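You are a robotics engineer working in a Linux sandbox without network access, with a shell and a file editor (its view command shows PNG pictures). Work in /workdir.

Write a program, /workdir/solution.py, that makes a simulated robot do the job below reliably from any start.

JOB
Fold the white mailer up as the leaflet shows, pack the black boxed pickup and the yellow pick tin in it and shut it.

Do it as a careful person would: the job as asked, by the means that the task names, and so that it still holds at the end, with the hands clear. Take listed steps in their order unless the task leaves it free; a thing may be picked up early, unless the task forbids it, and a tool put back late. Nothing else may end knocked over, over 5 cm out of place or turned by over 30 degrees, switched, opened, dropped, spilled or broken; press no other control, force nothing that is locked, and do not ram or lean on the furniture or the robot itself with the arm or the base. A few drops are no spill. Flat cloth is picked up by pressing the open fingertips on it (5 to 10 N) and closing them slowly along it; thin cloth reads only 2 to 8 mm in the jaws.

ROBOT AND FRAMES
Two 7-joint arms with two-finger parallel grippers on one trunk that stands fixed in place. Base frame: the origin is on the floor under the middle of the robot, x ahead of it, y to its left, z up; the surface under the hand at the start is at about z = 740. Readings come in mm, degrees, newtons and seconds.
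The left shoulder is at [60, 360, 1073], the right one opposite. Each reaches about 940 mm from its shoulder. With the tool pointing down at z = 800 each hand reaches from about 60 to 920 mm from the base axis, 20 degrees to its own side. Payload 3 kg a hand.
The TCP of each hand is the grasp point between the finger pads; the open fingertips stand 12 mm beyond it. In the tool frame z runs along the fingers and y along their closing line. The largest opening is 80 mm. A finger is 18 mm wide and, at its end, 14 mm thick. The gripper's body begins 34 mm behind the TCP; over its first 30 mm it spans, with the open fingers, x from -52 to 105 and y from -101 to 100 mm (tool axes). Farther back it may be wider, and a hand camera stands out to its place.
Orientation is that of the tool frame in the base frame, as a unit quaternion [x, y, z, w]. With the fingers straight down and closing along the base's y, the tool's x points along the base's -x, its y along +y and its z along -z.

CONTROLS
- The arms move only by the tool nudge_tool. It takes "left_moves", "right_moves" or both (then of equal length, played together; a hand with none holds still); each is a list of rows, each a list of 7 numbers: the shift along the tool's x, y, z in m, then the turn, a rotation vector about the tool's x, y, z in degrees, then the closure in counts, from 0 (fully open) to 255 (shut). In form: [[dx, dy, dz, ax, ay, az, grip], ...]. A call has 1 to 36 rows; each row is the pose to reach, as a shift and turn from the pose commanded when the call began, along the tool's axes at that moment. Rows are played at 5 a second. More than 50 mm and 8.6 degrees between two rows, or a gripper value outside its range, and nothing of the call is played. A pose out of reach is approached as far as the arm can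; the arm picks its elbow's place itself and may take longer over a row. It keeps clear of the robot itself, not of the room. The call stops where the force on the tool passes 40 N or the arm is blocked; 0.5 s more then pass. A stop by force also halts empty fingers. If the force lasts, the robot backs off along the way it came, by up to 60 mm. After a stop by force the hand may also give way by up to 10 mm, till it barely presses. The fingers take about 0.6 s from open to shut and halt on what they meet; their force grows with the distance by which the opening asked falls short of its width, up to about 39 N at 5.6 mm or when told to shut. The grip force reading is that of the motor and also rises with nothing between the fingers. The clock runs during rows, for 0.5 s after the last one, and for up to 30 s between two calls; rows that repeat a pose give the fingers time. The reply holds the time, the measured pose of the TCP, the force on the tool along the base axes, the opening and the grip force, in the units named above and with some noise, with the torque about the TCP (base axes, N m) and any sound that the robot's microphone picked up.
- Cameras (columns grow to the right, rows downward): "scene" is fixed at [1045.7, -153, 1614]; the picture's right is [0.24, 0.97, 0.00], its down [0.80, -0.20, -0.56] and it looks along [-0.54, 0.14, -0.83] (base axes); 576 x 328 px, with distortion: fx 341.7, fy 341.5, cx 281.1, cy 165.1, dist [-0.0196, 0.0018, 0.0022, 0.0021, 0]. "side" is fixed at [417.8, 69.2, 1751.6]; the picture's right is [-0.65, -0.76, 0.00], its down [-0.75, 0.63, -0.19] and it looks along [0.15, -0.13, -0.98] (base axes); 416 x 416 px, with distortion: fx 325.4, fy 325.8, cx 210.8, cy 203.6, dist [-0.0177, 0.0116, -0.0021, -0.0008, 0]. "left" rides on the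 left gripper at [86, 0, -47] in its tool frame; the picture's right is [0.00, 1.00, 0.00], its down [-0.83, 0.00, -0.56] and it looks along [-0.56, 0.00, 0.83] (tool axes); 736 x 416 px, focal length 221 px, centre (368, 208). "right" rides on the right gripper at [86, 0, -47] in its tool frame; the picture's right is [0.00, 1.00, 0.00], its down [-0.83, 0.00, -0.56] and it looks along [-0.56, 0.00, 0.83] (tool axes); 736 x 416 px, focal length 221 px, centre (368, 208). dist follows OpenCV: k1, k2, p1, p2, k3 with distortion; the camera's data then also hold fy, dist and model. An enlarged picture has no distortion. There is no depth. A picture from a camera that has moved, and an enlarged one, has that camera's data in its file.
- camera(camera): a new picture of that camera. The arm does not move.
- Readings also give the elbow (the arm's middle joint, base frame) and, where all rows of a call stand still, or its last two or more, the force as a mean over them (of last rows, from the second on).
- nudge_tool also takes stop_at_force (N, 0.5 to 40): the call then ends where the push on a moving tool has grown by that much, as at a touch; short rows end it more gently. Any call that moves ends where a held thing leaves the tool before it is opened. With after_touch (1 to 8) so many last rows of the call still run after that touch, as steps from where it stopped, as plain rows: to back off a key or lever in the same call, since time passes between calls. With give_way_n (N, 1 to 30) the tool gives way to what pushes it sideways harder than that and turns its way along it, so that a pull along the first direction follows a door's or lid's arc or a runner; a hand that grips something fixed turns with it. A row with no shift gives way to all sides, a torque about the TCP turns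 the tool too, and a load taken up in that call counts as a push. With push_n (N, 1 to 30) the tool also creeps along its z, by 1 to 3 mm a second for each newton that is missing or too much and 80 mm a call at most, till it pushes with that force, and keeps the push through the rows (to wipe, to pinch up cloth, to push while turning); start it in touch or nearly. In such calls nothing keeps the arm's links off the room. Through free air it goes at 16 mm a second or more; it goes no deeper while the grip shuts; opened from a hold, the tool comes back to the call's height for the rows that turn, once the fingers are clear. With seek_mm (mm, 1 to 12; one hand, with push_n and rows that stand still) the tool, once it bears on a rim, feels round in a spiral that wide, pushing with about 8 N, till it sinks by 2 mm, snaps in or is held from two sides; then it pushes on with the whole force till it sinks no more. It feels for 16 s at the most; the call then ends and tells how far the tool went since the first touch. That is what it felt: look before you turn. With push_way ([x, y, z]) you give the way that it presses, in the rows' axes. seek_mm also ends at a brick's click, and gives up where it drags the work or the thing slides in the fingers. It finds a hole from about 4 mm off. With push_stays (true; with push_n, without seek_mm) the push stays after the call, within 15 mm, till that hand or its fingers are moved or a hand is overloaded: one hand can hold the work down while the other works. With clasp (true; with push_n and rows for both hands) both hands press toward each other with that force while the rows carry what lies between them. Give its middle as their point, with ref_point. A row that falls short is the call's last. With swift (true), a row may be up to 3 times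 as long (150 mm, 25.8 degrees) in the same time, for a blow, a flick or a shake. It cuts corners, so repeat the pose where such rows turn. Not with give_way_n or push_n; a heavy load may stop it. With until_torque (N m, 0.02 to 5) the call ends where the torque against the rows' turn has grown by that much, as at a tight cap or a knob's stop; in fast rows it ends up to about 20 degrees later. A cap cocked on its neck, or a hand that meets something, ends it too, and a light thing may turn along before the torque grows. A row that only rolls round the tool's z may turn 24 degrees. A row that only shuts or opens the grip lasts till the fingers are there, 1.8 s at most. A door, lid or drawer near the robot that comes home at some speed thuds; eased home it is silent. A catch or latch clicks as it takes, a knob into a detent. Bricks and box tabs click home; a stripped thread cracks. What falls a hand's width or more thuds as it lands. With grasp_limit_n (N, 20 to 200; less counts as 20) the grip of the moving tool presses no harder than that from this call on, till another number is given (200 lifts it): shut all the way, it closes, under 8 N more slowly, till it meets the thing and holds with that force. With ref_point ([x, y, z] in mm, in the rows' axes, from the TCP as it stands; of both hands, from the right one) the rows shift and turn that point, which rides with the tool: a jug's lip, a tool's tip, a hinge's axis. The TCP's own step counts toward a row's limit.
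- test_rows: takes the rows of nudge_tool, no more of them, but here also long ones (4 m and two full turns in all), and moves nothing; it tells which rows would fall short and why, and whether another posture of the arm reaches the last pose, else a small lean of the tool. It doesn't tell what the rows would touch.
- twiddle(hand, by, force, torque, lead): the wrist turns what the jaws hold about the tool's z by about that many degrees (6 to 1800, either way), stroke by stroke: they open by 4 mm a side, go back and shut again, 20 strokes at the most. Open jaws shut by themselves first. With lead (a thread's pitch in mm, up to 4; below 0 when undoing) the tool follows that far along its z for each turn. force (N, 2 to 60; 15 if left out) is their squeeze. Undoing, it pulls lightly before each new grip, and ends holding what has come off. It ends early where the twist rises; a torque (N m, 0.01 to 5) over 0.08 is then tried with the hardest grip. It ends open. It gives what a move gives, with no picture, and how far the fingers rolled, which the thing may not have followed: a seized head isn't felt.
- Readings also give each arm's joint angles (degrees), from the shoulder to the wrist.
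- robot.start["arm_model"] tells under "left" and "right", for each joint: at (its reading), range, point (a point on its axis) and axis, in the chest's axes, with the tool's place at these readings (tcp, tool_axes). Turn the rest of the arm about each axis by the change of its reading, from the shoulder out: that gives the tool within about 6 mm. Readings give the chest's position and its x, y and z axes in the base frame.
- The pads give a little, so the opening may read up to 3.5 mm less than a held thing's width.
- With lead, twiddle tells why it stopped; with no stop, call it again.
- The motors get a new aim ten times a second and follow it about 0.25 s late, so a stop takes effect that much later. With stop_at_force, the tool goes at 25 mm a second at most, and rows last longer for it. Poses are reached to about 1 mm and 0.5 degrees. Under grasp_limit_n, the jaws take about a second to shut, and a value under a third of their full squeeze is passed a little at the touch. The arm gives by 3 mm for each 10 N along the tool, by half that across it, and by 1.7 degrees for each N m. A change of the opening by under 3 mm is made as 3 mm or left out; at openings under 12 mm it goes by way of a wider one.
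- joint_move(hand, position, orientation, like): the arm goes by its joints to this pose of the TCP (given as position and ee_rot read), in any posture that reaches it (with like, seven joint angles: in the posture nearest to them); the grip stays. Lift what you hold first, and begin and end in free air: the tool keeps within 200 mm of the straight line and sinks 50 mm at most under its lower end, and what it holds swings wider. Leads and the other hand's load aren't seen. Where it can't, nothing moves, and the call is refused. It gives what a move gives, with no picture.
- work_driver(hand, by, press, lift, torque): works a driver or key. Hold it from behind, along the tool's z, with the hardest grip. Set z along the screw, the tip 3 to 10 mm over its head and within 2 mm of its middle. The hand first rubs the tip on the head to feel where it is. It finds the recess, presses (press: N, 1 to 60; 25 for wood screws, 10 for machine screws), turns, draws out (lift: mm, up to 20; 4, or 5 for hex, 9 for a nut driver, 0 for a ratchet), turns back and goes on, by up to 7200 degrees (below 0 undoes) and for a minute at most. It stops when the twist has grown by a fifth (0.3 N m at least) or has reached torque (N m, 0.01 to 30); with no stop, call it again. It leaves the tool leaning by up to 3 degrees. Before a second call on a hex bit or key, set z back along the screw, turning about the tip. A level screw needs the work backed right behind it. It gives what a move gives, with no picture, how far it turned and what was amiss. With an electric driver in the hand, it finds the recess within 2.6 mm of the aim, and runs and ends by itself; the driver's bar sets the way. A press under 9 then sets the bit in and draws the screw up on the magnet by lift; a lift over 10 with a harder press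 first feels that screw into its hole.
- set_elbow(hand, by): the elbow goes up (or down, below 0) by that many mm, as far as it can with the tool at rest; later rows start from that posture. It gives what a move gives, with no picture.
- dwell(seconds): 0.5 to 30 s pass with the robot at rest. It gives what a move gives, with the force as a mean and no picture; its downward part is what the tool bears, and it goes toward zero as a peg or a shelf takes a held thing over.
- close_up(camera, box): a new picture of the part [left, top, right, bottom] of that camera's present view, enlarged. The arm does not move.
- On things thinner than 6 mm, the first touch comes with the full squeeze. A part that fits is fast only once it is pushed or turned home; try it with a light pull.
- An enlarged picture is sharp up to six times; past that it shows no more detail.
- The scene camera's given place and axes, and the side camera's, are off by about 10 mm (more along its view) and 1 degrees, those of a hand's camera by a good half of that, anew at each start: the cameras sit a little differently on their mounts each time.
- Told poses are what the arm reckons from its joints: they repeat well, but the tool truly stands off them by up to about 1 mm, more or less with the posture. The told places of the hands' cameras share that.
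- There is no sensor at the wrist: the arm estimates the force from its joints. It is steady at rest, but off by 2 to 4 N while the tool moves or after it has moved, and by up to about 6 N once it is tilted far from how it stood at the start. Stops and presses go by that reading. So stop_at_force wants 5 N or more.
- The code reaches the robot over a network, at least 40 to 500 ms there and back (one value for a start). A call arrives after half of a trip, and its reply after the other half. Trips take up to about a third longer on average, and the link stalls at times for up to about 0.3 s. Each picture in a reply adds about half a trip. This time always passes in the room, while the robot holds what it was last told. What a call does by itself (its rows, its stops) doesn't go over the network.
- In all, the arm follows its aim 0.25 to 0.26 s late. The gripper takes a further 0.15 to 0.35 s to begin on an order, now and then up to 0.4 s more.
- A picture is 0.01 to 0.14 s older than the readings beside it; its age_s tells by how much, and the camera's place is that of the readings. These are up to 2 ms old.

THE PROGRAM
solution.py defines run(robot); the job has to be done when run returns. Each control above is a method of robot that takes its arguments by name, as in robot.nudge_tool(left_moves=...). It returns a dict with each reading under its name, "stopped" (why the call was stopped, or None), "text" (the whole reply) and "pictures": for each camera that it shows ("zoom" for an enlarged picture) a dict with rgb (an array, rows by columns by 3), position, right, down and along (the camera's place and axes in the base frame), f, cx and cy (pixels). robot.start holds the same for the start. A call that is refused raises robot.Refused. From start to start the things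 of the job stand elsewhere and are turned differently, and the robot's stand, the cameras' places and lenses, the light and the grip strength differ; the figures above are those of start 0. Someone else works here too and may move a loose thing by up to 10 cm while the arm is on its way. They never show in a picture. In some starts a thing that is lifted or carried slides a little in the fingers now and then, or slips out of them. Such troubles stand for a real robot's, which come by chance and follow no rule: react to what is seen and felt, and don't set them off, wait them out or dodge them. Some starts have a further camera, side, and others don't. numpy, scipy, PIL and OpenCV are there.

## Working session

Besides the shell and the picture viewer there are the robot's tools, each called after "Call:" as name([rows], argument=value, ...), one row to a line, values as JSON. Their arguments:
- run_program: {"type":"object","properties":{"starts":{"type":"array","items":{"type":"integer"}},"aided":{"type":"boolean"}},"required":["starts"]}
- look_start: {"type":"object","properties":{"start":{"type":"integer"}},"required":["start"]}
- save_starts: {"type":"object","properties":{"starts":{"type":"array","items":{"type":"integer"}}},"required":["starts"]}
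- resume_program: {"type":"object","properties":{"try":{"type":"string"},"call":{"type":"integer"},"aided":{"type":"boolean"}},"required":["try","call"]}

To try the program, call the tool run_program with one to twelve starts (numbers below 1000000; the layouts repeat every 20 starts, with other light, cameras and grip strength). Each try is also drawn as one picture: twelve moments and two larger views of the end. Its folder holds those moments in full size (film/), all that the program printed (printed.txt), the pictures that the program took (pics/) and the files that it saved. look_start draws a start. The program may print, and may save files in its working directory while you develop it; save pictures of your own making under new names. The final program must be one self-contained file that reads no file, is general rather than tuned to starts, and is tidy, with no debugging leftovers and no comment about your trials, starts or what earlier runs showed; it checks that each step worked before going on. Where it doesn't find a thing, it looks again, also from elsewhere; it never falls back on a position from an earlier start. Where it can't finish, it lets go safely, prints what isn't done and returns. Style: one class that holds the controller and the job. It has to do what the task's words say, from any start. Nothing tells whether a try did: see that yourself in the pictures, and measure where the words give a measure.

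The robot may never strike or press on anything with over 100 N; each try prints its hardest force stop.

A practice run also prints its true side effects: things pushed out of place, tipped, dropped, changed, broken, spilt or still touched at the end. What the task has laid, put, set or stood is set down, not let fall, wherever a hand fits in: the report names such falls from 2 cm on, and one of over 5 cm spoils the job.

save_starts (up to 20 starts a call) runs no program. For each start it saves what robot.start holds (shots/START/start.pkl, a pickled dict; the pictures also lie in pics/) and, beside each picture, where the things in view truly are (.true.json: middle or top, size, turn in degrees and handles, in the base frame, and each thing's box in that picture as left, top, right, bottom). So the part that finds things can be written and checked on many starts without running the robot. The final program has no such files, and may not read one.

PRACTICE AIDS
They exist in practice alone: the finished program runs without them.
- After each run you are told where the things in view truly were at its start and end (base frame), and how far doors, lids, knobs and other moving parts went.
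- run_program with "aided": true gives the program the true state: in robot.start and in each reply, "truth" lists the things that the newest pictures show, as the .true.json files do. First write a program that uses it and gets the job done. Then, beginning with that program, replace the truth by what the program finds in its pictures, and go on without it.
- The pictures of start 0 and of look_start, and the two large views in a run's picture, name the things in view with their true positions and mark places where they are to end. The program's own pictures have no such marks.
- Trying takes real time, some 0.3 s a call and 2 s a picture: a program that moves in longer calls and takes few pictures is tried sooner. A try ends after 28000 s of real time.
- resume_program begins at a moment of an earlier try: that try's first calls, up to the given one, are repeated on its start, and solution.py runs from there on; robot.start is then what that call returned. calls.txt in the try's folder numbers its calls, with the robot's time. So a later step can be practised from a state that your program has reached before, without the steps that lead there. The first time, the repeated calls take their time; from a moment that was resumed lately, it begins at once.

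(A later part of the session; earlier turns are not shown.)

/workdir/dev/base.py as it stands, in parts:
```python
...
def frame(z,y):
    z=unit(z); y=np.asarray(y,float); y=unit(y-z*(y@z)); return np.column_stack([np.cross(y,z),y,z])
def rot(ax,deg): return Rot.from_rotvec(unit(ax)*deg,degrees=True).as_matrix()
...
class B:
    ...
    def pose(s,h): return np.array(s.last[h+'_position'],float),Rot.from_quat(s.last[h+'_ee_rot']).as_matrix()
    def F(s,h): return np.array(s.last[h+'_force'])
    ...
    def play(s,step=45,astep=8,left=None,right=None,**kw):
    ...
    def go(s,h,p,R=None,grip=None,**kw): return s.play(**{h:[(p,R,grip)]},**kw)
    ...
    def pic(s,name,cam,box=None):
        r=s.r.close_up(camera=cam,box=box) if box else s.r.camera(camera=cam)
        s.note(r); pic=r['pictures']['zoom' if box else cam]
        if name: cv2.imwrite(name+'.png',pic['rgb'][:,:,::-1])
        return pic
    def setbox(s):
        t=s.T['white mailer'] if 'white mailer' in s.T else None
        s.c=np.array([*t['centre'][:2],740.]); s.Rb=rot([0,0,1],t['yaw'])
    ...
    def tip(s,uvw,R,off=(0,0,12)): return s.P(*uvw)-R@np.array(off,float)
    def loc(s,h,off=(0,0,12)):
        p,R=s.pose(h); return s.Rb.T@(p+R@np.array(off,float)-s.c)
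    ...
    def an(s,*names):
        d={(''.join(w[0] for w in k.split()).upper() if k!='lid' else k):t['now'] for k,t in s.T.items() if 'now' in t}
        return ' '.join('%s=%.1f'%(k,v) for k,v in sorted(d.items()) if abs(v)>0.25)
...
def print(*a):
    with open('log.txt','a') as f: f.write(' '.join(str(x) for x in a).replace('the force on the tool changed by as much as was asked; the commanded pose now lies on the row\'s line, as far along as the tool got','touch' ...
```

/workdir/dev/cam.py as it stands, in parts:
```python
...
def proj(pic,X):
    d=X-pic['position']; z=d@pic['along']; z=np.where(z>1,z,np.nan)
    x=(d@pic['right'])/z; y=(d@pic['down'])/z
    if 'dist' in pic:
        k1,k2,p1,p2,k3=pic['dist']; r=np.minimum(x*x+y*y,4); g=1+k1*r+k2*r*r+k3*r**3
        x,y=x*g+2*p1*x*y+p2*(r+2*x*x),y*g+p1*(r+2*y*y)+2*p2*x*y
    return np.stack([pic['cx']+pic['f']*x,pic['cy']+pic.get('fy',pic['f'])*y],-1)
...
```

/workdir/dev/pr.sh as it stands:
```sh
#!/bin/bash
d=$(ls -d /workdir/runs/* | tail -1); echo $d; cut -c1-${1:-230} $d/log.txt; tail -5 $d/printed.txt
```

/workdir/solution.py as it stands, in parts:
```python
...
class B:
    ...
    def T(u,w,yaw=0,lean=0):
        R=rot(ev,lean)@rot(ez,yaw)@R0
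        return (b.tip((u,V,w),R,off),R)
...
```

Call:
run_program(starts=[1], aided=true)

```text
start 1: the program ran to its end; ended at 77 s after 39 calls; force stops 1, the hardest at 47 N; side effects: mailer is still touched; picture: runs/026_start1/film.png
truly, at the start (base frame, mm): white mailer middle [405.0, 94.0, 741.0], turned -86.0 degrees; black boxed pickup middle [483.0, 349.0, 749.0], turned -71.0 degrees; white mailer inside top [409.0, 94.0, 743.0], turned -86.0 degrees; yellow pick tin middle [458.0, -303.0, 748.0], turned -120.0 degrees; white mailer right back ear middle [494.0, -9.0, 741.0], turned to 0.0 degrees (shut 90.0, open 0.0); white mailer left inner wall middle [393.0, 276.0, 741.0], turned to 0.0 degrees (shut 90.0, open 0.0); white mailer right lid wing middle [577.0, 6.0, 741.0], turned to 0.0 degrees (shut 90.0, open 0.0); white mailer left back ear middle [480.0, 207.0, 741.0], turned to 0.0 degrees (shut 90.0, open 0.0); white mailer right inner wall middle [417.0, -89.0, 741.0], turned to 0.0 degrees (shut 90.0, open 0.0); white mailer left wall top middle [395.0, 244.0, 741.0], turned to 0.0 degrees (shut 90.0, open 0.0); white mailer right wall top middle [415.0, -57.0, 741.0], turned to 0.0 degrees (shut 90.0, open 0.0); white mailer left outer wall middle [397.0, 211.0, 741.0], turned to -0.0 degrees (shut 90.0, open 0.0); white mailer right outer wall middle [413.0, -24.0, 741.0], turned to -0.0 degrees (shut 90.0, open 0.0); white mailer left lid wing middle [564.0, 203.0, 741.0], turned to 0.0 degrees (shut 90.0, open 0.0); white mailer back wall middle [488.0, 99.0, 741.0], turned to -0.0 degrees (shut 90.0, open 0.0); white mailer left front ear middle [316.0, 196.0, 741.0], turned to -0.0 degrees (shut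 90.0, open 0.0)
truly, at the end (base frame, mm): white mailer middle [406.0, 98.0, 742.0], turned -86.0 degrees; black boxed pickup middle [483.0, 349.0, 749.0], turned -71.0 degrees; white mailer inside top [410.0, 98.0, 743.0], turned -86.0 degrees; yellow pick tin middle [458.0, -303.0, 748.0], turned -120.0 degrees; white mailer right inner wall middle [417.0, -85.0, 743.0], turned to -0.0 degrees (shut 90.0, open 0.0); white mailer right wall top middle [415.0, -53.0, 743.0], turned to 0.1 degrees (shut 90.0, open 0.0); white mailer left outer wall middle [399.0, 216.0, 742.0], turned to 0.0 degrees (shut 90.0, open 0.0); white mailer front wall middle [323.0, 93.0, 742.0], turned to 0.0 degrees (shut 90.0, open 0.0); white mailer back wall middle [489.0, 103.0, 741.0], turned to -0.0 degrees (shut 90.0, open 0.0); white mailer right outer wall middle [413.0, -20.0, 742.0], turned to 0.9 degrees (shut 90.0, open 0.0); white mailer left front ear middle [317.0, 201.0, 742.0], turned to 0.0 degrees (shut 90.0, open 0.0); white mailer left back ear middle [481.0, 212.0, 742.0], turned to 0.0 degrees (shut 90.0, open 0.0); white mailer left wall top middle [397.0, 249.0, 742.0], turned to -0.0 degrees (shut 90.0, open 0.0); white mailer right back ear middle [494.0, -5.0, 742.0], turned to 0.0 degrees (shut 90.0, open 0.0); white mailer right front ear middle [330.0, -15.0, 742.0], turned to 0.0 degrees (shut 90.0, open 0.0); white mailer left inner wall middle [395.0, 281.0, 742.0], turned to -0.0 degrees (shut 90.0, open 0.0)
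truly, parts that move: white mailer right back ear turns from 90 (shut) to 0 (open) degrees: 0 at the start, 0 to 0 on the way, 0 at the end; white mailer left inner wall turns from 90 (shut) to 0 (open) degrees: 0 at the start, 0 to 0 on the way, -0 at the end; white mailer right lid wing turns from 90 (shut) to 0 (open) degrees: 0 at the start, 0 to 0 on the way, 0 at the end; white mailer left back ear turns from 90 (shut) to 0 (open) degrees: 0 at the start, 0 to 0 on the way, 0 at the end; white mailer right inner wall turns from 90 (shut) to 0 (open) degrees: 0 at the start, 0 to 7 on the way, -0 at the end; white mailer left wall top turns from 90 (shut) to 0 (open) degrees: 0 at the start, 0 to 0 on the way, -0 at the end; white mailer right wall top turns from 90 (shut) to 0 (open) degrees: 0 at the start, 0 to 7.4 on the way, 0.1 at the end; white mailer left outer wall turns from 90 (shut) to 0 (open) degrees: -0 at the start, -0 to -0 on the way, 0 at the end
```

```bash
cd /workdir; sh dev/pr.sh
```

```text
/workdir/runs/026_start1
STOP stopped in row 7 (right hand): touch
w0 1.2009341858188007
STOP stopped in row 7 (left hand): touch
in yaw 8 t=16 | l [-39.3  -0.1   2.5] F=[-6.  -4.2 18.1] | r [221.7   2.1   0.5] F=[ 8.4  0.9 -0.8] |  [405.0, 93.0, 741.0] -86.0 0
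4 [212.9   0.8   3.9] [ 8.2  1.6 -1.3] RIW=0.4 ROW=0.9 RWT=0.5 edge 2.9
6 [212.9   0.6   6.1] [ 8.2  1.9 -1.8] RIW=1.4 ROW=0.9 RWT=1.5 edge 5.0
8 [212.4   0.6   7.9] [ 6.4  1.9 -1.8] RIW=2.2 ROW=1.1 RWT=2.3 edge 7.1
10 [212.    0.7  10.4] [ 8.8  2.  -1.9] RIW=2.9 ROW=1.5 RWT=3.2 edge 9.6
15 [209.    0.7  15.7] [ 0.6  1.8 -1.2] RIW=0.7 RWT=0.5 edge 1.7
in yaw 8 t=29 | l [-39.2   0.    2.5] F=[-6.3 -3.  18.2] | r [221.7   2.1   0.2] F=[9.9 1.5 1.7] |  [405.0, 93.0, 741.0] -86.0 0
4 [213.2   1.    4.2] [9.1 1.7 0.2] RIW=0.5 ROW=1.2 RWT=0.6 edge 3.7
6 [213.    0.9   6.5] [9.6 2.  0.3] RIW=1.5 ROW=1.2 RWT=1.6 edge 5.8
8 [212.3   0.9   7.9] [8.2 1.5 0.2] RIW=2.0 ROW=1.4 RWT=2.2 edge 7.4
10 [212.2   1.    9.7] [8.  0.9 1.1] RIW=2.2 ROW=2.0 RWT=2.5 edge 9.2
15 [211.2   0.8  15.3] [9.  1.8 0.9] RIW=5.0 ROW=2.0 RWT=5.2 edge 14.9
22 [210.3   0.8  23.2] [ 5.7  0.4 -0.4] RIW=7.0 ROW=4.3 RWT=7.4 edge 23.9
in yaw 0 t=44 | l [-39.2   0.1   2.5] F=[-6.2 -2.9 18.1] | r [220.9   0.6   0.2] F=[12.3  0.8  0.8] |  [405.0, 93.0, 741.0] -86.0 0
4 [212.1   0.6   3.5] [12.1  2.  -1.4] ROW=1.4 edge 3.0
6 [211.9   0.8   5.7] [12.1  1.8 -1.1] ROW=2.2 edge 4.9
8 [211.7   0.6   7.7] [11.8  1.7 -0.4] RIW=0.5 ROW=2.7 RWT=0.9 edge 7.3
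STOP stopped in row 3 (left hand): the force on the tool passed its limit at 47 N (the readings are from after the stop); the commanded pose is now the measured one
10 [211.6   0.5   9.7] [ 0.8  0.3 -0.6] RIW=1.3 ROW=0.7 RWT=1.2 edge 4.1
in yaw -8 t=56 | l [-39.    0.    2.9] F=[-1.2 -0.4  0.9] | r [218.2  -1.    0.4] F=[ 2.8  1.2 -1.3] | RIW=0.3 [406.0, 97.0, 742.0] -86.0 0
4 [209.7   0.3   4.8] [ 2.8  1.9 -2.2] RIW=0.3 ROW=0.5 edge 1.6
6 [209.6   0.3   7. ] [ 2.3  1.7 -1.9] RIW=0.3 ROW=0.5 edge 1.6
in yaw 0 t=64 | l [-38.9   0.    2.9] F=[-0.7 -0.4  0.6] | r [216.6   0.5   0.1] F=[ 2.5  0.7 -0.7] | RIW=0.3 [406.0, 98.0, 742.0] -86.0 0
4 [207.6   0.1   4.7] [ 1.8  1.4 -1.8] RIW=0.3 ROW=0.4 edge 1.3
6 [207.8   0.3   7. ] [ 1.   1.6 -1.8] RIW=0.3 ROW=0.4 edge 1.3
in yaw 8 t=73 | l [-38.9  -0.1   2.9] F=[-0.8 -0.2 -0.1] | r [217.7   2.1   0.5] F=[ 2.6  0.2 -0.7] |  [406.0, 98.0, 742.0] -87.0 0
4 [209.5   0.5   4.5] [ 1.4  0.8 -1.5] ROW=0.9 edge 2.0
6 [209.2   0.5   6.7] [ 1.7  0.5 -1.6] ROW=0.9 edge 2.0
8 [209.2   0.7   9. ] [ 2.1  0.8 -1.8] ROW=0.9 edge 2.0
```

```bash
cd /workdir; cat dev/base.py > solution.py; cat >> solution.py <<'EOF'
def run(robot):
    b=B(robot)
    X,Z=480,900
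    dn=np.array([0,0,-1.])
    def Rh(side,cam,lean,ax='y'):
        # side=+1 left; cam: 'out','in','near'; lean: top of hand away from the middle
        x={'out':[0,side,0],'in':[0,-side,0],'near':[-1,0,0]}[cam]
        R=np.column_stack([x,np.cross(dn,x),dn])
        return rot([1,0,0],-side*lean)@R
    def probe(cl,ll,cr,lr,dx=0,dz=0):
        RL=Rh(1,cl,ll); RR=Rh(-1,cr,lr)
        def row(h,p,R):
            p0,R0=b.cmd[h]
            return [*map(float,R0.T@(np.array(p)-R@[0,0,12]-p0)/1000),*map(float,Rot.from_matrix(R0.T@R).as_rotvec(degrees=True)),255]
        ds=list(range(300,-20,-10))
        L=[row('left',[X,200,Z+50],RL)]+[row('left',[X,d/2,Z],RL) for d in ds]
        R=[row('right',[X+dx,-200,Z+50],RR)]+[row('right',[X+dx,-d/2,Z+dz],RR) for d in ds]
        r=robot.test_rows(left_moves=L,right_moves=R)
        import re
        m=re.search(r'row (\d+): ([^;]*); short by ([\d.]+) mm',r['text'])
        print(cl,ll,cr,lr,dx,dz,'->',(ds[int(m[1])-2],m[2],m[3]) if m else r['text'][:300])
        return r
    r=probe('out',0,'out',0); print(r['text'][:1500])
    for a in [('out',10,'out',10),('out',20,'out',20),('out',30,'out',30),('out',45,'out',45),('out',0,'out',20),('out',0,'out',45),('out',0,'out',70),
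              ('near',0,'near',0),('near',20,'near',20),('near',40,'near',40),('near',0,'out',0),('near',20,'out',20),
              ('in',0,'in',0),('in',40,'in',40),('in',60,'in',60),('out',0,'in',40),('out',20,'in',40),('out',20,'in',60),('out',0,'in',70),('out',0,'near',70)]:
        probe(*a)
    for a in [('out',20,'out',20,80),('out',0,'out',0,80),('in',40,'in',40,100),('out',0,'out',0,0,50),('out',0,'out',45,0,50)]: probe(*a)
    b.play(left=[([X,130,Z],Rh(1,'out',0),255)],right=[([X,-130,Z],Rh(-1,'near',0),255)])
    b.play(right=[([X-230,130,Z-20],frame([0.8,0,-0.6],[0,1,0]),0)])
    b.pic('hand','right'); b.pic('sc','scene')
EOF
```

```text
(no output)
```

Call:
run_program(starts=[9])

```text
start 9: the program ran to its end; ended at 14 s after 30 calls; force stops 0; side effects: none; picture: runs/027_start9/film.png
truly, at the start (base frame, mm): white mailer middle [553.0, 79.0, 741.0], turned -104.0 degrees; black boxed pickup middle [640.0, 369.0, 749.0], turned 36.0 degrees; white mailer inside top [557.0, 78.0, 743.0], turned -104.0 degrees; yellow pick tin middle [644.0, -305.0, 748.0], turned -75.0 degrees; white mailer left front ear middle [500.0, 205.0, 741.0], turned to -0.0 degrees (shut 90.0, open 0.0); white mailer left inner wall middle [597.0, 257.0, 741.0], turned to 0.0 degrees (shut 90.0, open 0.0); white mailer left wall top middle [589.0, 226.0, 741.0], turned to 0.0 degrees (shut 90.0, open 0.0); white mailer left outer wall middle [581.0, 194.0, 741.0], turned to -0.0 degrees (shut 90.0, open 0.0); white mailer front wall middle [472.0, 99.0, 741.0], turned to 0.0 degrees (shut 90.0, open 0.0); white mailer left back ear middle [659.0, 165.0, 741.0], turned to 0.0 degrees (shut 90.0, open 0.0); white mailer right lid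 wing middle [690.0, -57.0, 741.0], turned to 0.0 degrees (shut 90.0, open 0.0); white mailer right back ear middle [606.0, -46.0, 741.0], turned to 0.0 degrees (shut 90.0, open 0.0); white mailer right inner wall middle [508.0, -98.0, 741.0], turned to 0.0 degrees (shut 90.0, open 0.0); white mailer right wall top middle [516.0, -67.0, 741.0], turned to 0.0 degrees (shut 90.0, open 0.0); white mailer right front ear middle [447.0, -6.0, 741.0], turned to -0.0 degrees (shut 90.0, open 0.0); white mailer back wall middle [634.0, 59.0, 741.0], turned to -0.0 degrees (shut 90.0, open 0.0)
truly, at the end (base frame, mm): white mailer middle [553.0, 79.0, 741.0], turned -104.0 degrees; black boxed pickup middle [640.0, 369.0, 749.0], turned 36.0 degrees; white mailer inside top [557.0, 78.0, 743.0], turned -104.0 degrees; yellow pick tin middle [644.0, -305.0, 748.0], turned -75.0 degrees; white mailer front wall middle [472.0, 99.0, 741.0], turned to 0.0 degrees (shut 90.0, open 0.0); white mailer left front ear middle [500.0, 205.0, 741.0], turned to -0.0 degrees (shut 90.0, open 0.0); white mailer left outer wall middle [581.0, 194.0, 741.0], turned to -0.0 degrees (shut 90.0, open 0.0); white mailer right front ear middle [447.0, -6.0, 741.0], turned to -0.0 degrees (shut 90.0, open 0.0); white mailer left wall top middle [589.0, 226.0, 741.0], turned to 0.0 degrees (shut 90.0, open 0.0); white mailer back wall middle [634.0, 59.0, 741.0], turned to -0.0 degrees (shut 90.0, open 0.0); white mailer right outer wall middle [524.0, -35.0, 741.0], turned to -0.0 degrees (shut 90.0, open 0.0); white mailer left inner wall middle [597.0, 257.0, 741.0], turned to 0.0 degrees (shut 90.0, open 0.0); white mailer left back ear middle [659.0, 165.0, 741.0], turned to 0.0 degrees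 (shut 90.0, open 0.0); white mailer right wall top middle [516.0, -67.0, 741.0], turned to 0.0 degrees (shut 90.0, open 0.0); white mailer right back ear middle [606.0, -46.0, 741.0], turned to 0.0 degrees (shut 90.0, open 0.0); white mailer right inner wall middle [508.0, -98.0, 741.0], turned to 0.0 degrees (shut 90.0, open 0.0)
truly, parts that move: white mailer left front ear turns from 90 (shut) to 0 (open) degrees: -0 at the start, -0 to -0 on the way, -0 at the end; white mailer left inner wall turns from 90 (shut) to 0 (open) degrees: 0 at the start, 0 to 0 on the way, 0 at the end; white mailer left wall top turns from 90 (shut) to 0 (open) degrees: 0 at the start, 0 to 0 on the way, 0 at the end; white mailer left outer wall turns from 90 (shut) to 0 (open) degrees: -0 at the start, -0 to -0 on the way, -0 at the end; white mailer front wall turns from 90 (shut) to 0 (open) degrees: 0 at the start, 0 to 0 on the way, 0 at the end; white mailer left back ear turns from 90 (shut) to 0 (open) degrees: 0 at the start, 0 to 0 on the way, 0 at the end; white mailer right lid wing turns from 90 (shut) to 0 (open) degrees: 0 at the start, 0 to 0 on the way, 0 at the end; white mailer right back ear turns from 90 (shut) to 0 (open) degrees: 0 at the start, 0 to 0 on the way, 0 at the end
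```

```bash
cd /workdir; sh dev/pr.sh 700
```

```text
/workdir/runs/027_start9
out 0 out 0 0 0 -> every row is in reach
every row is in reach
out 10 out 10 0 0 -> every row is in reach
out 20 out 20 0 0 -> every row is in reach
out 30 out 30 0 0 -> every row is in reach
out 45 out 45 0 0 -> every row is in reach
out 0 out 20 0 0 -> (30, 'the arm would meet the other arm', '3.0')
out 0 out 45 0 0 -> (20, 'the arm would meet the other arm', '4.0')
out 0 out 70 0 0 -> every row is in reach
near 0 near 0 0 0 -> every row is in reach
near 20 near 20 0 0 -> every row is in reach
near 40 near 40 0 0 -> every row is in reach
near 0 out 0 0 0 -> every row is in reach
near 20 out 20 0 0 -> every row is in reach
in 0 in 0 0 0 -> every row is in reach
in 40 in 40 0 0 -> every row is in reach
in 60 in 60 0 0 -> every row is in reach
out 0 in 40 0 0 -> every row is in reach
out 20 in 40 0 0 -> every row is in reach
out 20 in 60 0 0 -> every row is in reach
out 0 in 70 0 0 -> every row is in reach
out 0 near 70 0 0 -> every row is in reach
out 20 out 20 80 0 -> every row is in reach
out 0 out 0 80 0 -> every row is in reach
in 40 in 40 100 0 -> every row is in reach
out 0 out 0 0 50 -> every row is in reach
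out 0 out 45 0 50 -> every row is in reach
```

```bash
cd /workdir; cat dev/base.py > solution.py; cat >> solution.py <<'EOF'
import re
def run(robot):
    b=B(robot)
    X,Z=480,900
    dn=np.array([0,0,-1.])
    def Rh(side,cam,lean,ax='y'):
        x={'out':[0,side,0],'in':[0,-side,0],'near':[-1,0,0]}[cam]
        R=np.column_stack([x,np.cross(dn,x),dn])
        return rot([1,0,0],-side*lean)@R
    def row(h,p,R):
        p0,R0=b.cmd[h]
        return [*map(float,R0.T@(np.array(p)-R@[0,0,12]-p0)/1000),*map(float,Rot.from_matrix(R0.T@R).as_rotvec(degrees=True)),255]
    def probe(cr,lr,dx=0,dz=0):
        RR=Rh(-1,cr,lr)
        ds=list(range(290,-60,-10))
        R=[row('right',[X+dx,-260,Z+50],RR)]+[row('right',[X+dx,50-d,Z+dz],RR) for d in ds]
        r=robot.test_rows(right_moves=R)
        m=re.search(r'row (\d+): ([^;]*); short by ([\d.]+) mm',r['text'])
        return '%s%d%s:%s'%(cr,lr,'' if not(dx or dz) else '(%d,%d)'%(dx,dz),('%.0f%s'%(ds[int(m[1])-2]+float(m[3]),'' if 'other arm' in m[2] else m[2])) if m else 'ok')
    b.go('right',[X,-330,Z+80],None,255)
    for cl,ll in [('out',0),('out',20),('out',40),('near',0),('near',20),('in',0),('in',40),('in',60)]:
        if ll==0: b.go('left',[X,50,Z+12],Rh(1,'near',0),255)
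        RL=Rh(1,cl,ll); b.go('left',np.array([X,50,Z])-RL@[0,0,12],RL,255)
        print('LEFT',cl,ll,b.last['left_joint angles'])
        print('   ',*[probe(*a) for a in[('out',0),('out',20),('out',45),('out',70),('near',0),('near',20),('near',45),('in',0),('in',40),('in',60),('in',80),('out',20,80),('out',20,0,50)]])
    b.play(left=[([X+50,130,Z],Rh(1,'out',0),255)])
    b.play(right=[([X+50,-130,Z+30],Rh(-1,'near',0),0)])
    b.play(right=[([X+50,-80,Z],rot([1,0,0],55)@Rh(-1,'near',0),0)])
    b.pic('hand','right'); b.pic('sc','scene')
EOF
```

```text
(no output)
```

Call:
run_program(starts=[9], aided=true)

```text
start 9: the program ran to its end; ended at 62 s after 122 calls; force stops 0; side effects: none; picture: runs/028_start9/film.png
truly, at the start (base frame, mm): white mailer middle [553.0, 79.0, 741.0], turned -104.0 degrees; black boxed pickup middle [640.0, 369.0, 749.0], turned 36.0 degrees; white mailer inside top [557.0, 78.0, 743.0], turned -104.0 degrees; yellow pick tin middle [644.0, -305.0, 748.0], turned -75.0 degrees; white mailer left front ear middle [500.0, 205.0, 741.0], turned to -0.0 degrees (shut 90.0, open 0.0); white mailer left inner wall middle [597.0, 257.0, 741.0], turned to 0.0 degrees (shut 90.0, open 0.0); white mailer left wall top middle [589.0, 226.0, 741.0], turned to 0.0 degrees (shut 90.0, open 0.0); white mailer left outer wall middle [581.0, 194.0, 741.0], turned to -0.0 degrees (shut 90.0, open 0.0); white mailer front wall middle [472.0, 99.0, 741.0], turned to 0.0 degrees (shut 90.0, open 0.0); white mailer left back ear middle [659.0, 165.0, 741.0], turned to 0.0 degrees (shut 90.0, open 0.0); white mailer right lid wing middle [690.0, -57.0, 741.0], turned to 0.0 degrees (shut 90.0, open 0.0); white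 mailer right back ear middle [606.0, -46.0, 741.0], turned to 0.0 degrees (shut 90.0, open 0.0); white mailer right inner wall middle [508.0, -98.0, 741.0], turned to 0.0 degrees (shut 90.0, open 0.0); white mailer right wall top middle [516.0, -67.0, 741.0], turned to 0.0 degrees (shut 90.0, open 0.0); white mailer right front ear middle [447.0, -6.0, 741.0], turned to -0.0 degrees (shut 90.0, open 0.0); white mailer back wall middle [634.0, 59.0, 741.0], turned to -0.0 degrees (shut 90.0, open 0.0)
truly, at the end (base frame, mm): white mailer middle [553.0, 79.0, 741.0], turned -104.0 degrees; black boxed pickup middle [640.0, 369.0, 749.0], turned 36.0 degrees; white mailer inside top [557.0, 78.0, 743.0], turned -104.0 degrees; yellow pick tin middle [644.0, -305.0, 748.0], turned -75.0 degrees; white mailer right wall top middle [516.0, -67.0, 741.0], turned to 0.0 degrees (shut 90.0, open 0.0); white mailer right inner wall middle [508.0, -98.0, 741.0], turned to 0.0 degrees (shut 90.0, open 0.0); white mailer right outer wall middle [524.0, -35.0, 741.0], turned to -0.0 degrees (shut 90.0, open 0.0); white mailer front wall middle [472.0, 99.0, 741.0], turned to 0.0 degrees (shut 90.0, open 0.0); white mailer right back ear middle [606.0, -46.0, 741.0], turned to 0.0 degrees (shut 90.0, open 0.0); white mailer left front ear middle [500.0, 205.0, 741.0], turned to -0.0 degrees (shut 90.0, open 0.0); white mailer left outer wall middle [581.0, 194.0, 741.0], turned to -0.0 degrees (shut 90.0, open 0.0); white mailer right front ear middle [447.0, -6.0, 741.0], turned to -0.0 degrees (shut 90.0, open 0.0); white mailer left wall top middle [589.0, 226.0, 741.0], turned to 0.0 degrees (shut 90.0, open 0.0); white mailer back wall middle [634.0, 59.0, 741.0], turned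 to -0.0 degrees (shut 90.0, open 0.0); white mailer left back ear middle [659.0, 165.0, 741.0], turned to 0.0 degrees (shut 90.0, open 0.0); white mailer left inner wall middle [597.0, 257.0, 741.0], turned to 0.0 degrees (shut 90.0, open 0.0)
truly, parts that move: white mailer left front ear turns from 90 (shut) to 0 (open) degrees: -0 at the start, -0 to -0 on the way, -0 at the end; white mailer left inner wall turns from 90 (shut) to 0 (open) degrees: 0 at the start, 0 to 0 on the way, 0 at the end; white mailer left wall top turns from 90 (shut) to 0 (open) degrees: 0 at the start, 0 to 0 on the way, 0 at the end; white mailer left outer wall turns from 90 (shut) to 0 (open) degrees: -0 at the start, -0 to -0 on the way, -0 at the end; white mailer front wall turns from 90 (shut) to 0 (open) degrees: 0 at the start, 0 to 0 on the way, 0 at the end; white mailer left back ear turns from 90 (shut) to 0 (open) degrees: 0 at the start, 0 to 0 on the way, 0 at the end; white mailer right lid wing turns from 90 (shut) to 0 (open) degrees: 0 at the start, 0 to 0 on the way, 0 at the end; white mailer right back ear turns from 90 (shut) to 0 (open) degrees: 0 at the start, 0 to 0 on the way, 0 at the end
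```

```bash
cd /workdir; sh dev/pr.sh 700
```

```text
/workdir/runs/028_start9
LEFT out 0 [8.0, 10.7, 28.3, 132.5, -8.3, 38.6, -47.8]
    out0:100 out20:35 out45:-40 out70:ok near0:99 near20:35 near45:-40 in0:137 in40:-10 in60:ok in80:ok out20(80,0):-6 out20(0,50):50
LEFT out 20 [-3.5, 8.7, 37.9, 139.7, 27.8, 24.7, -80.8]
    out0:35 out20:-26 out45:ok out70:ok near0:35 near20:-6 near45:ok in0:122 in40:-31 in60:ok in80:ok out20(80,0):ok out20(0,50):-15
LEFT out 40 [-16.2, 11.1, 47.9, 139.7, 68.2, 28.0, -121.0]
    out0:41 out20:-41 out45:ok out70:ok near0:41 near20:-20 near45:ok in0:41 in40:ok in60:ok in80:ok out20(80,0):ok out20(0,50):-20
LEFT near 0 [20.2, 9.7, 16.1, 132.7, -4.8, 37.9, 39.6]
    out0:98 out20:35 out45:-3 out70:-35 near0:99 near20:35 near45:-3 in0:142 in40:0 in60:-16 in80:ok out20(80,0):-14 out20(0,50):47
LEFT near 20 [10.9, 7.6, 23.8, 139.4, 32.1, 25.4, 6.2]
    out0:36 out20:0 out45:-26 out70:ok near0:36 near20:0 near45:-26 in0:126 in40:-10 in60:ok in80:ok out20(80,0):-40 out20(0,50):-15
LEFT in 0 [73.2, 11.6, -36.5, 132.6, 11.1, 38.3, 118.4]
    out0:92 out20:32 out45:-40 out70:-35 near0:92 near20:34 near45:-39 in0:168 in40:16 in60:-30 in80:ok out20(80,0):-13 out20(0,50):50
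LEFT in 40 [54.7, 8.4, -24.3, 138.8, 77.6, 37.6, 54.8]
    out0:42 out20:-30 out45:ok out70:ok near0:43 near20:-16 near45:ok in0:41 in40:ok in60:ok in80:ok out20(80,0):ok out20(0,50):-18
LEFT in 60 [47.2, 12.1, -24.8, 139.7, 95.8, 57.4, 34.6]
    out0:-32 out20:ok out45:ok out70:ok near0:-16 near20:ok near45:ok in0:-33 in40:ok in60:ok in80:ok out20(80,0):ok out20(0,50):ok
SHORT left hand out of reach, approached as far as the arm can: row 1 (row 1: joint 5, 6 at its end (1 is at the shoulder); short by 4.0 mm and 8.0 degrees)
```

```bash
cd /workdir
cat dev/base.py > solution.py; cat >> solution.py <<'EOF'
def run(robot):
    b=B(robot)
    dn=np.array([0,0,-1.])
    def Rx(x): return np.column_stack([x,np.cross(dn,x),dn])
    X=500; Z=880
    out={}
    b.play(left=[([X,150,Z],Rx([-1,0,0]),255)],right=[([X,-250,Z+100],Rx([-1,0,0]),0)])
    # right camera looks along +y, level
    Rr=frame([0,np.sin(np.radians(56)),-np.cos(np.radians(56))],[1,0,0])
    if Rr[2,0]<0: Rr=frame(Rr[:,2],[-1,0,0])
    Rr=rot([1,0,0],40)@Rr
    b.play(right=[([X,-150,Z+50],Rx([-0.7,0.7,0]/np.linalg.norm([.7,.7,0])),0),([X,-100,Z+30],Rr,0)])
    for i,(x,g) in enumerate([([-1,0,0],255),([0,1,0],255),([0,1,0],0)]):
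        b.go('left',[X,150,Z],Rx(np.array(x,float)),g); b.go('left',[X,150,Z],None,g)
        p=b.pic('hand%d'%i,'right'); out[i]=(p,b.pose('left'))
        p=b.pic('zoom%d'%i,'right',[368-110,0,368+110,208]); out['z%d'%i]=(p,b.pose('left'))
    pickle.dump(out,open('hand.pkl','wb'))
EOF
```

```text
(no output)
```

Call:
run_program(starts=[9], aided=true)

```text
start 9: the program ran to its end; ended at 17 s after 14 calls; force stops 0; side effects: none; picture: runs/029_start9/film.png
truly, at the start (base frame, mm): white mailer middle [553.0, 79.0, 741.0], turned -104.0 degrees; black boxed pickup middle [640.0, 369.0, 749.0], turned 36.0 degrees; white mailer inside top [557.0, 78.0, 743.0], turned -104.0 degrees; yellow pick tin middle [644.0, -305.0, 748.0], turned -75.0 degrees; white mailer left front ear middle [500.0, 205.0, 741.0], turned to -0.0 degrees (shut 90.0, open 0.0); white mailer left inner wall middle [597.0, 257.0, 741.0], turned to 0.0 degrees (shut 90.0, open 0.0); white mailer left wall top middle [589.0, 226.0, 741.0], turned to 0.0 degrees (shut 90.0, open 0.0); white mailer left outer wall middle [581.0, 194.0, 741.0], turned to -0.0 degrees (shut 90.0, open 0.0); white mailer front wall middle [472.0, 99.0, 741.0], turned to 0.0 degrees (shut 90.0, open 0.0); white mailer left back ear middle [659.0, 165.0, 741.0], turned to 0.0 degrees (shut 90.0, open 0.0); white mailer right lid wing middle [690.0, -57.0, 741.0], turned to 0.0 degrees (shut 90.0, open 0.0); white mailer right back ear middle [606.0, -46.0, 741.0], turned to 0.0 degrees (shut 90.0, open 0.0); white mailer right inner wall middle [508.0, -98.0, 741.0], turned to 0.0 degrees (shut 90.0, open 0.0); white mailer right wall top middle [516.0, -67.0, 741.0],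 turned to 0.0 degrees (shut 90.0, open 0.0); white mailer right front ear middle [447.0, -6.0, 741.0], turned to -0.0 degrees (shut 90.0, open 0.0); white mailer back wall middle [634.0, 59.0, 741.0], turned to -0.0 degrees (shut 90.0, open 0.0)
truly, at the end (base frame, mm): white mailer middle [553.0, 79.0, 741.0], turned -104.0 degrees; black boxed pickup middle [640.0, 369.0, 749.0], turned 36.0 degrees; white mailer inside top [557.0, 78.0, 743.0], turned -104.0 degrees; yellow pick tin middle [644.0, -305.0, 748.0], turned -75.0 degrees; white mailer left front ear middle [500.0, 205.0, 741.0], turned to -0.0 degrees (shut 90.0, open 0.0); white mailer front wall middle [472.0, 99.0, 741.0], turned to 0.0 degrees (shut 90.0, open 0.0); white mailer left outer wall middle [581.0, 194.0, 741.0], turned to -0.0 degrees (shut 90.0, open 0.0); white mailer right inner wall middle [508.0, -98.0, 741.0], turned to 0.0 degrees (shut 90.0, open 0.0); white mailer right wall top middle [516.0, -67.0, 741.0], turned to 0.0 degrees (shut 90.0, open 0.0); white mailer left wall top middle [589.0, 226.0, 741.0], turned to 0.0 degrees (shut 90.0, open 0.0); white mailer right outer wall middle [524.0, -35.0, 741.0], turned to -0.0 degrees (shut 90.0, open 0.0); white mailer right front ear middle [447.0, -6.0, 741.0], turned to -0.0 degrees (shut 90.0, open 0.0); white mailer left inner wall middle [597.0, 257.0, 741.0], turned to 0.0 degrees (shut 90.0, open 0.0); white mailer right back ear middle [606.0, -46.0, 741.0], turned to 0.0 degrees (shut 90.0, open 0.0); white mailer left back ear middle [659.0, 165.0, 741.0], turned to 0.0 degrees (shut 90.0, open 0.0); white mailer back wall middle [634.0, 59.0, 741.0], turned to -0.0 degrees (shut 90.0, open 0.0)
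truly, parts that move: white mailer left front ear turns from 90 (shut) to 0 (open) degrees: -0 at the start, -0 to -0 on the way, -0 at the end; white mailer left inner wall turns from 90 (shut) to 0 (open) degrees: 0 at the start, 0 to 0 on the way, 0 at the end; white mailer left wall top turns from 90 (shut) to 0 (open) degrees: 0 at the start, 0 to 0 on the way, 0 at the end; white mailer left outer wall turns from 90 (shut) to 0 (open) degrees: -0 at the start, -0 to -0 on the way, -0 at the end; white mailer front wall turns from 90 (shut) to 0 (open) degrees: 0 at the start, 0 to 0 on the way, 0 at the end; white mailer left back ear turns from 90 (shut) to 0 (open) degrees: 0 at the start, 0 to 0 on the way, 0 at the end; white mailer right lid wing turns from 90 (shut) to 0 (open) degrees: 0 at the start, 0 to 0 on the way, 0 at the end; white mailer right back ear turns from 90 (shut) to 0 (open) degrees: 0 at the start, 0 to 0 on the way, 0 at the end
```

```bash
cd /workdir; sh dev/pr.sh 300; d=$(ls -d runs/* | tail -1); python3 -c "
import cv2,numpy as np
cv2.imwrite('/tmp/a.png',np.vstack([cv2.imread('$d/hand%d.png'%i) for i in range(3)]))"
```

```text
/workdir/runs/029_start9cut: /workdir/runs/029_start9/log.txt: No such file or directory
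```

View /tmp/a.png

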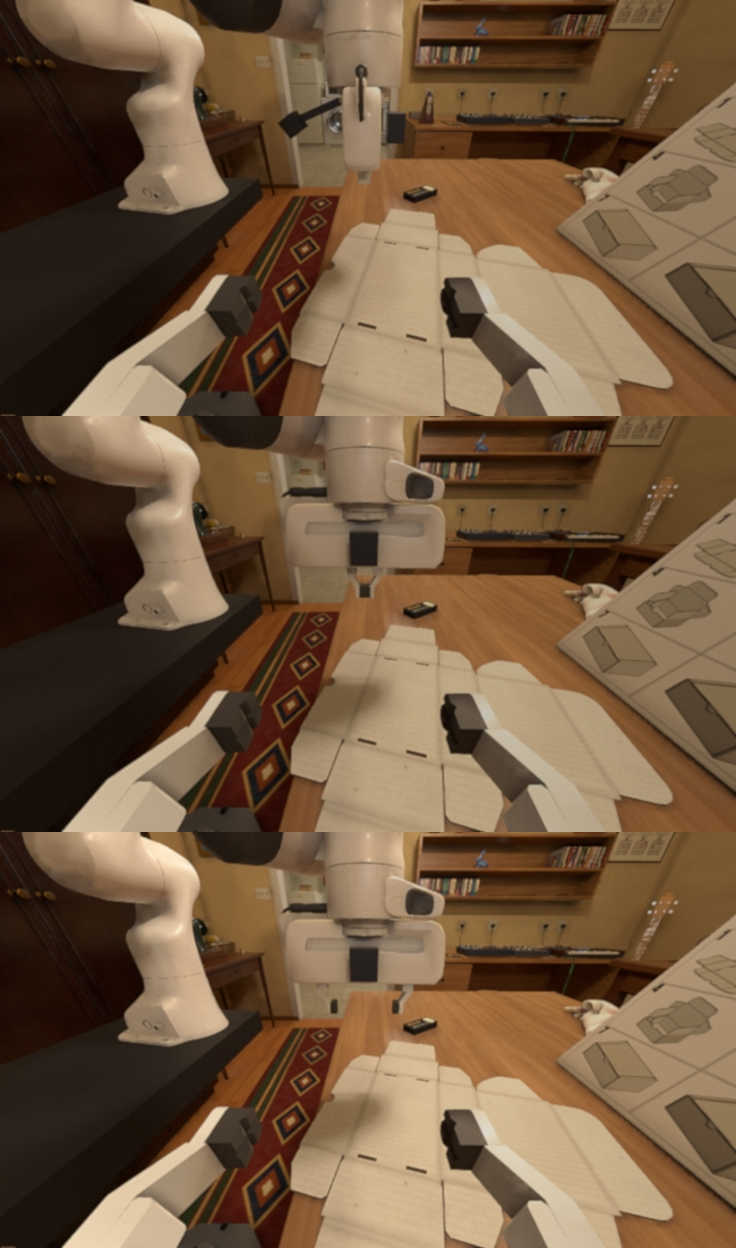

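```bash
cd /workdir; cat dev/cam.py; python3 - <<'EOF'
import pickle,cv2,numpy as np
o=pickle.load(open('runs/029_start9/hand.pkl','rb'))
ims=[]
for i,ax in((0,0),(1,1)):
    pic,(p,R)=o['z%d'%i]
    s=3
    a,z=np.meshgrid(np.arange(-130,130,1/s),np.arange(-190,25,1/s))
    P=p+a[...,None]*R[:,ax]+z[...,None]*R[:,2]
    d=P-np.array(pic['position']); k=d@np.array(pic['along'])
    X=pic['cx']+pic['f']*(d@np.array(pic['right']))/k; Y=pic['cy']+pic['f']*(d@np.array(pic['down']))/k
    im=cv2.remap(pic['rgb'][:,:,::-1].copy(),X.astype('f'),Y.astype('f'),cv2.INTER_LINEAR)
    for t in range(-120,130,20):
        cv2.line(im,((t+130)*s,0),((t+130)*s,im.shape[0]),(255,200,0),1); cv2.putText(im,str(t),((t+130)*s+2,12),0,0.4,(0,255,255))
    for t in range(-180,25,20):
        cv2.line(im,(0,(t+190)*s),(im.shape[1],(t+190)*s),(255,200,0),1); cv2.putText(im,str(t),(2,(t+190)*s-2),0,0.4,(0,255,255))
    ims.append(im); print(pic['position'],p)
cv2.imwrite('/tmp/a.png',np.hstack(ims))
EOF
```

```text
import numpy as np,cv2
def proj(pic,X):
    d=X-pic['position']; z=d@pic['along']; z=np.where(z>1,z,np.nan)
    x=(d@pic['right'])/z; y=(d@pic['down'])/z
    if 'dist' in pic:
        k1,k2,p1,p2,k3=pic['dist']; r=np.minimum(x*x+y*y,4); g=1+k1*r+k2*r*r+k3*r**3
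        x,y=x*g+2*p1*x*y+p2*(r+2*x*x),y*g+p1*(r+2*y*y)+2*p2*x*y
    return np.stack([pic['cx']+pic['f']*x,pic['cy']+pic.get('fy',pic['f'])*y],-1)
def plan(pic,X):
    q=np.nan_to_num(proj(pic,X),nan=-10).astype(np.float32)
    return cv2.remap(pic['rgb'],q[...,0]-.5,q[...,1]-.5,cv2.INTER_LINEAR)
[ 501.  -156.8  990.8] [499.8 150.1 879.8]
[ 501.  -156.8  990.8] [500.4 150.1 880.1]
```

View /tmp/a.png

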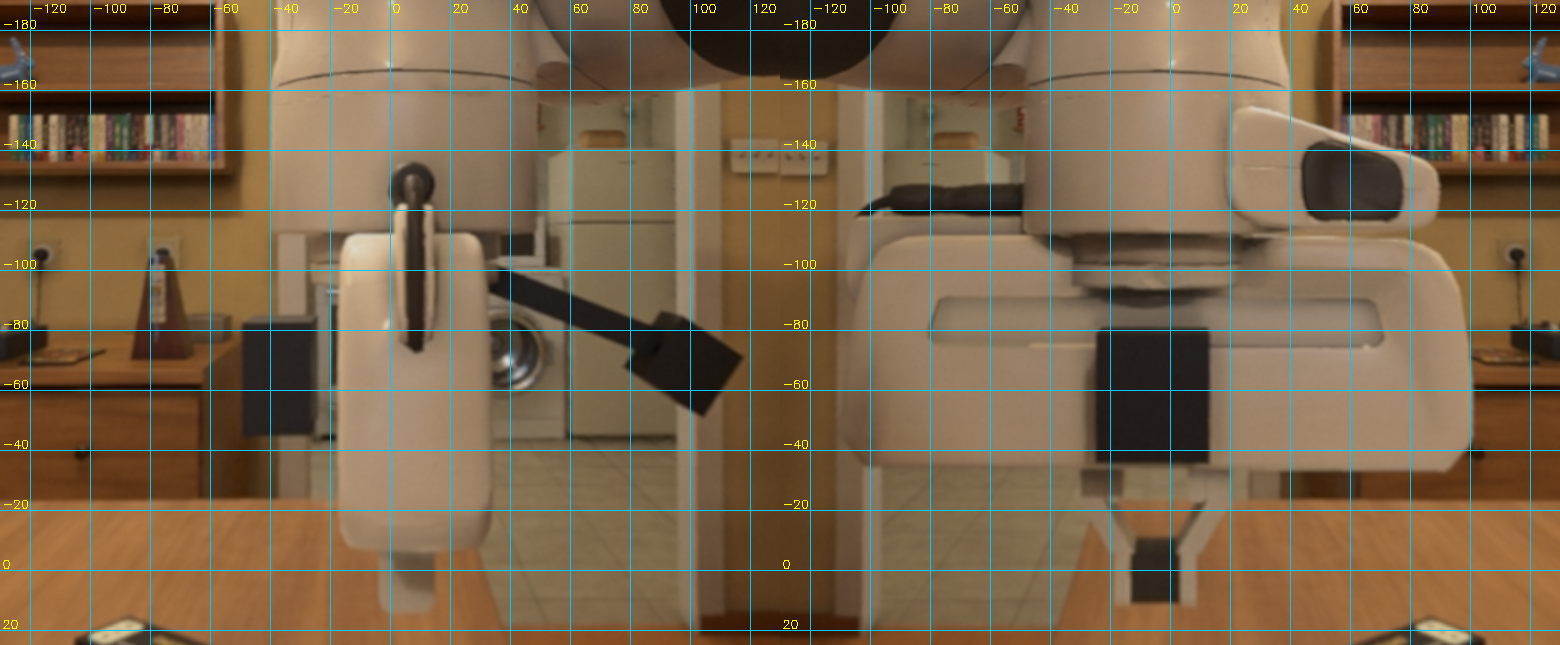

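```bash
cd /workdir
cat dev/base.py > solution.py; cat >> solution.py <<'EOF'
def run(robot):
    b=B(robot); b.setbox()
    ev=b.Rb[:,1]; ez=b.Rb[:,2]; eu=b.Rb[:,0]
    R0=b.Rr([0,0,-1],[-1,0,0])     # tool x = -v
    RL=rot(eu,10)@R0; offL=(8.7,0,11.6)
    off=(-8.7,0,11.6); U=35; V=-112.5
    def T(v,w,yaw=0,roll=0,lean=0):
        R=rot(eu,lean)@rot(ez,yaw)@rot(ev,roll)@R0
        return (b.tip((U,v-13.5*np.sin(np.radians(abs(yaw))),w),R,off),R)
    S=lambda v,w:(b.tip((U,v,w),RL,offL),RL)
    b.play(left=[(*S(260,150),255),S(276,60),S(276,10)],right=[(*T(V-30,200),255),T(V-20,150),T(V-6,10)])
    b.play(right=[T(V-6,-3)],step=2,stop_at_force=6); w0=b.loc('right',off)[2]+0.6
    b.play(right=[T(V-6,w0+1)])
    b.play(left=[S(276,-3)],step=2,stop_at_force=6); w1=b.loc('left',offL)[2]+0.6; print('w0',w0,w1)
    b.play(left=[S(276,w1)])
    def log(t): print(t,b.loc('right',off),b.Rb.T@b.F('right'),b.an(),'| L',b.loc('left',offL),b.Rb.T@b.F('left'))
    def arc(v0,h,drop=0,**k): 
        r=np.arcsin(h/58.5); return T(v0+58.5*(1-np.cos(r))-1.4*np.sin(r),w0+h-drop,**k)
    for d in (4,6):
      for mode in ('flat','yaw','lean','walk','flat','yaw','lean','walk'):
        y=0 if mode=='flat' else 7
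        b.setbox()
        b.play(right=[T(V-6,15,y),T(V-4,w0,y)],left=[S(274,w1)]*2,step=8)
        b.play(right=[T(V,w0,y),T(V+d,w0,y)],left=[S(270,w1),S(270-d,w1)],step=2); 
        a0=b.T['front wall']['now']; f0=b.Rb.T@b.F('right')
        v0=V+d
        if mode in('flat','yaw'): W=[arc(v0,h,yaw=y) for h in range(2,18,2)]
        elif mode=='lean': W=[arc(v0,h,yaw=y,lean=max(0,min(18,(h-2)*3))) for h in range(2,18,2)]
        else:
            W=[T(v0,w0+1.3,7,-5.5),T(v0,w0+2.6,7,-11),T(v0,w0+2.6,0,-11),T(v0,w0+2.6,-7,-11)]
            b.play(right=W,astep=4); log('  switch')
            b.play(right=[T(v0,w0+2.6,-7,0)],astep=4); log('  unroll')
            W=[arc(v0,h,5,yaw=-7) for h in range(8,18,2)]
        b.play(right=W+W[-1:],astep=4); log('%s d=%d a0=%.1f N0=%.1f'%(mode,d,a0,-f0[1]))
        p=b.loc('right',off)
        b.play(right=[T(V-6,p[2]+3)],left=[S(274,w1)],step=3)
EOF
```

```text
(no output)
```

Call:
run_program(starts=[1], aided=true)

```text
start 1: the program ran to its end; ended at 132 s after 77 calls; force stops 0; side effects: none; picture: runs/030_start1/film.png
truly, at the start (base frame, mm): white mailer middle [405.0, 94.0, 741.0], turned -86.0 degrees; black boxed pickup middle [483.0, 349.0, 749.0], turned -71.0 degrees; white mailer inside top [409.0, 94.0, 743.0], turned -86.0 degrees; yellow pick tin middle [458.0, -303.0, 748.0], turned -120.0 degrees; white mailer right back ear middle [494.0, -9.0, 741.0], turned to 0.0 degrees (shut 90.0, open 0.0); white mailer left inner wall middle [393.0, 276.0, 741.0], turned to 0.0 degrees (shut 90.0, open 0.0); white mailer right lid wing middle [577.0, 6.0, 741.0], turned to 0.0 degrees (shut 90.0, open 0.0); white mailer left back ear middle [480.0, 207.0, 741.0], turned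 to 0.0 degrees (shut 90.0, open 0.0); white mailer right inner wall middle [417.0, -89.0, 741.0], turned to 0.0 degrees (shut 90.0, open 0.0); white mailer left wall top middle [395.0, 244.0, 741.0], turned to 0.0 degrees (shut 90.0, open 0.0); white mailer right wall top middle [415.0, -57.0, 741.0], turned to 0.0 degrees (shut 90.0, open 0.0); white mailer left outer wall middle [397.0, 211.0, 741.0], turned to -0.0 degrees (shut 90.0, open 0.0); white mailer right outer wall middle [413.0, -24.0, 741.0], turned to -0.0 degrees (shut 90.0, open 0.0); white mailer left lid wing middle [564.0, 203.0, 741.0], turned to 0.0 degrees (shut 90.0, open 0.0); white mailer back wall middle [488.0, 99.0, 741.0], turned to -0.0 degrees (shut 90.0, open 0.0); white mailer left front ear middle [316.0, 196.0, 741.0], turned to -0.0 degrees (shut 90.0, open 0.0)
truly, at the end (base frame, mm): white mailer middle [385.0, 92.0, 742.0], turned -86.0 degrees; black boxed pickup middle [483.0, 349.0, 749.0], turned -71.0 degrees; white mailer inside top [389.0, 93.0, 743.0], turned -86.0 degrees; yellow pick tin middle [458.0, -303.0, 748.0], turned -120.0 degrees; white mailer tuck flap middle [628.0, 109.0, 742.0], turned to 0.1 degrees (shut 90.0, open 0.0); white mailer front wall middle [302.0, 87.0, 742.0], turned to 0.2 degrees (shut 90.0, open 0.0); white mailer right front ear middle [311.0, -22.0, 742.0], turned to 0.0 degrees (shut 90.0, open 0.0); white mailer lid middle [550.0, 104.0, 742.0], turned to 0.2 degrees (shut 90.0, open 0.0); white mailer right lid wing middle [558.0, 6.0, 742.0], turned to 0.1 degrees (shut 90.0, open 0.0); white mailer left front ear middle [296.0, 195.0, 742.0], turned to 0.0 degrees (shut 90.0, open 0.0); white mailer right outer wall middle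 [393.0, -25.0, 742.0], turned to 0.0 degrees (shut 90.0, open 0.0); white mailer right wall top middle [396.0, -58.0, 742.0], turned to -0.0 degrees (shut 90.0, open 0.0); white mailer left lid wing middle [544.0, 202.0, 742.0], turned to 0.2 degrees (shut 90.0, open 0.0); mailer leaflet middle [843.0, 5.0, 873.0], turned -92.0 degrees; white mailer right inner wall middle [398.0, -90.0, 742.0], turned to 0.0 degrees (shut 90.0, open 0.0); white mailer left outer wall middle [377.0, 210.0, 742.0], turned to 0.0 degrees (shut 90.0, open 0.0)
truly, parts that move: white mailer right back ear turns from 90 (shut) to 0 (open) degrees: 0 at the start, 0 to 0 on the way, 0 at the end; white mailer left inner wall turns from 90 (shut) to 0 (open) degrees: 0 at the start, 0 to 0 on the way, 0 at the end; white mailer right lid wing turns from 90 (shut) to 0 (open) degrees: 0 at the start, 0 to 0.1 on the way, 0.1 at the end; white mailer left back ear turns from 90 (shut) to 0 (open) degrees: 0 at the start, 0 to 0 on the way, 0 at the end; white mailer right inner wall turns from 90 (shut) to 0 (open) degrees: 0 at the start, 0 to 0.1 on the way, 0 at the end; white mailer left wall top turns from 90 (shut) to 0 (open) degrees: 0 at the start, 0 to 0 on the way, 0 at the end; white mailer right wall top turns from 90 (shut) to 0 (open) degrees: 0 at the start, 0 to 0.1 on the way, -0 at the end; white mailer left outer wall turns from 90 (shut) to 0 (open) degrees: -0 at the start, -0 to 0.1 on the way, 0 at the end
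```

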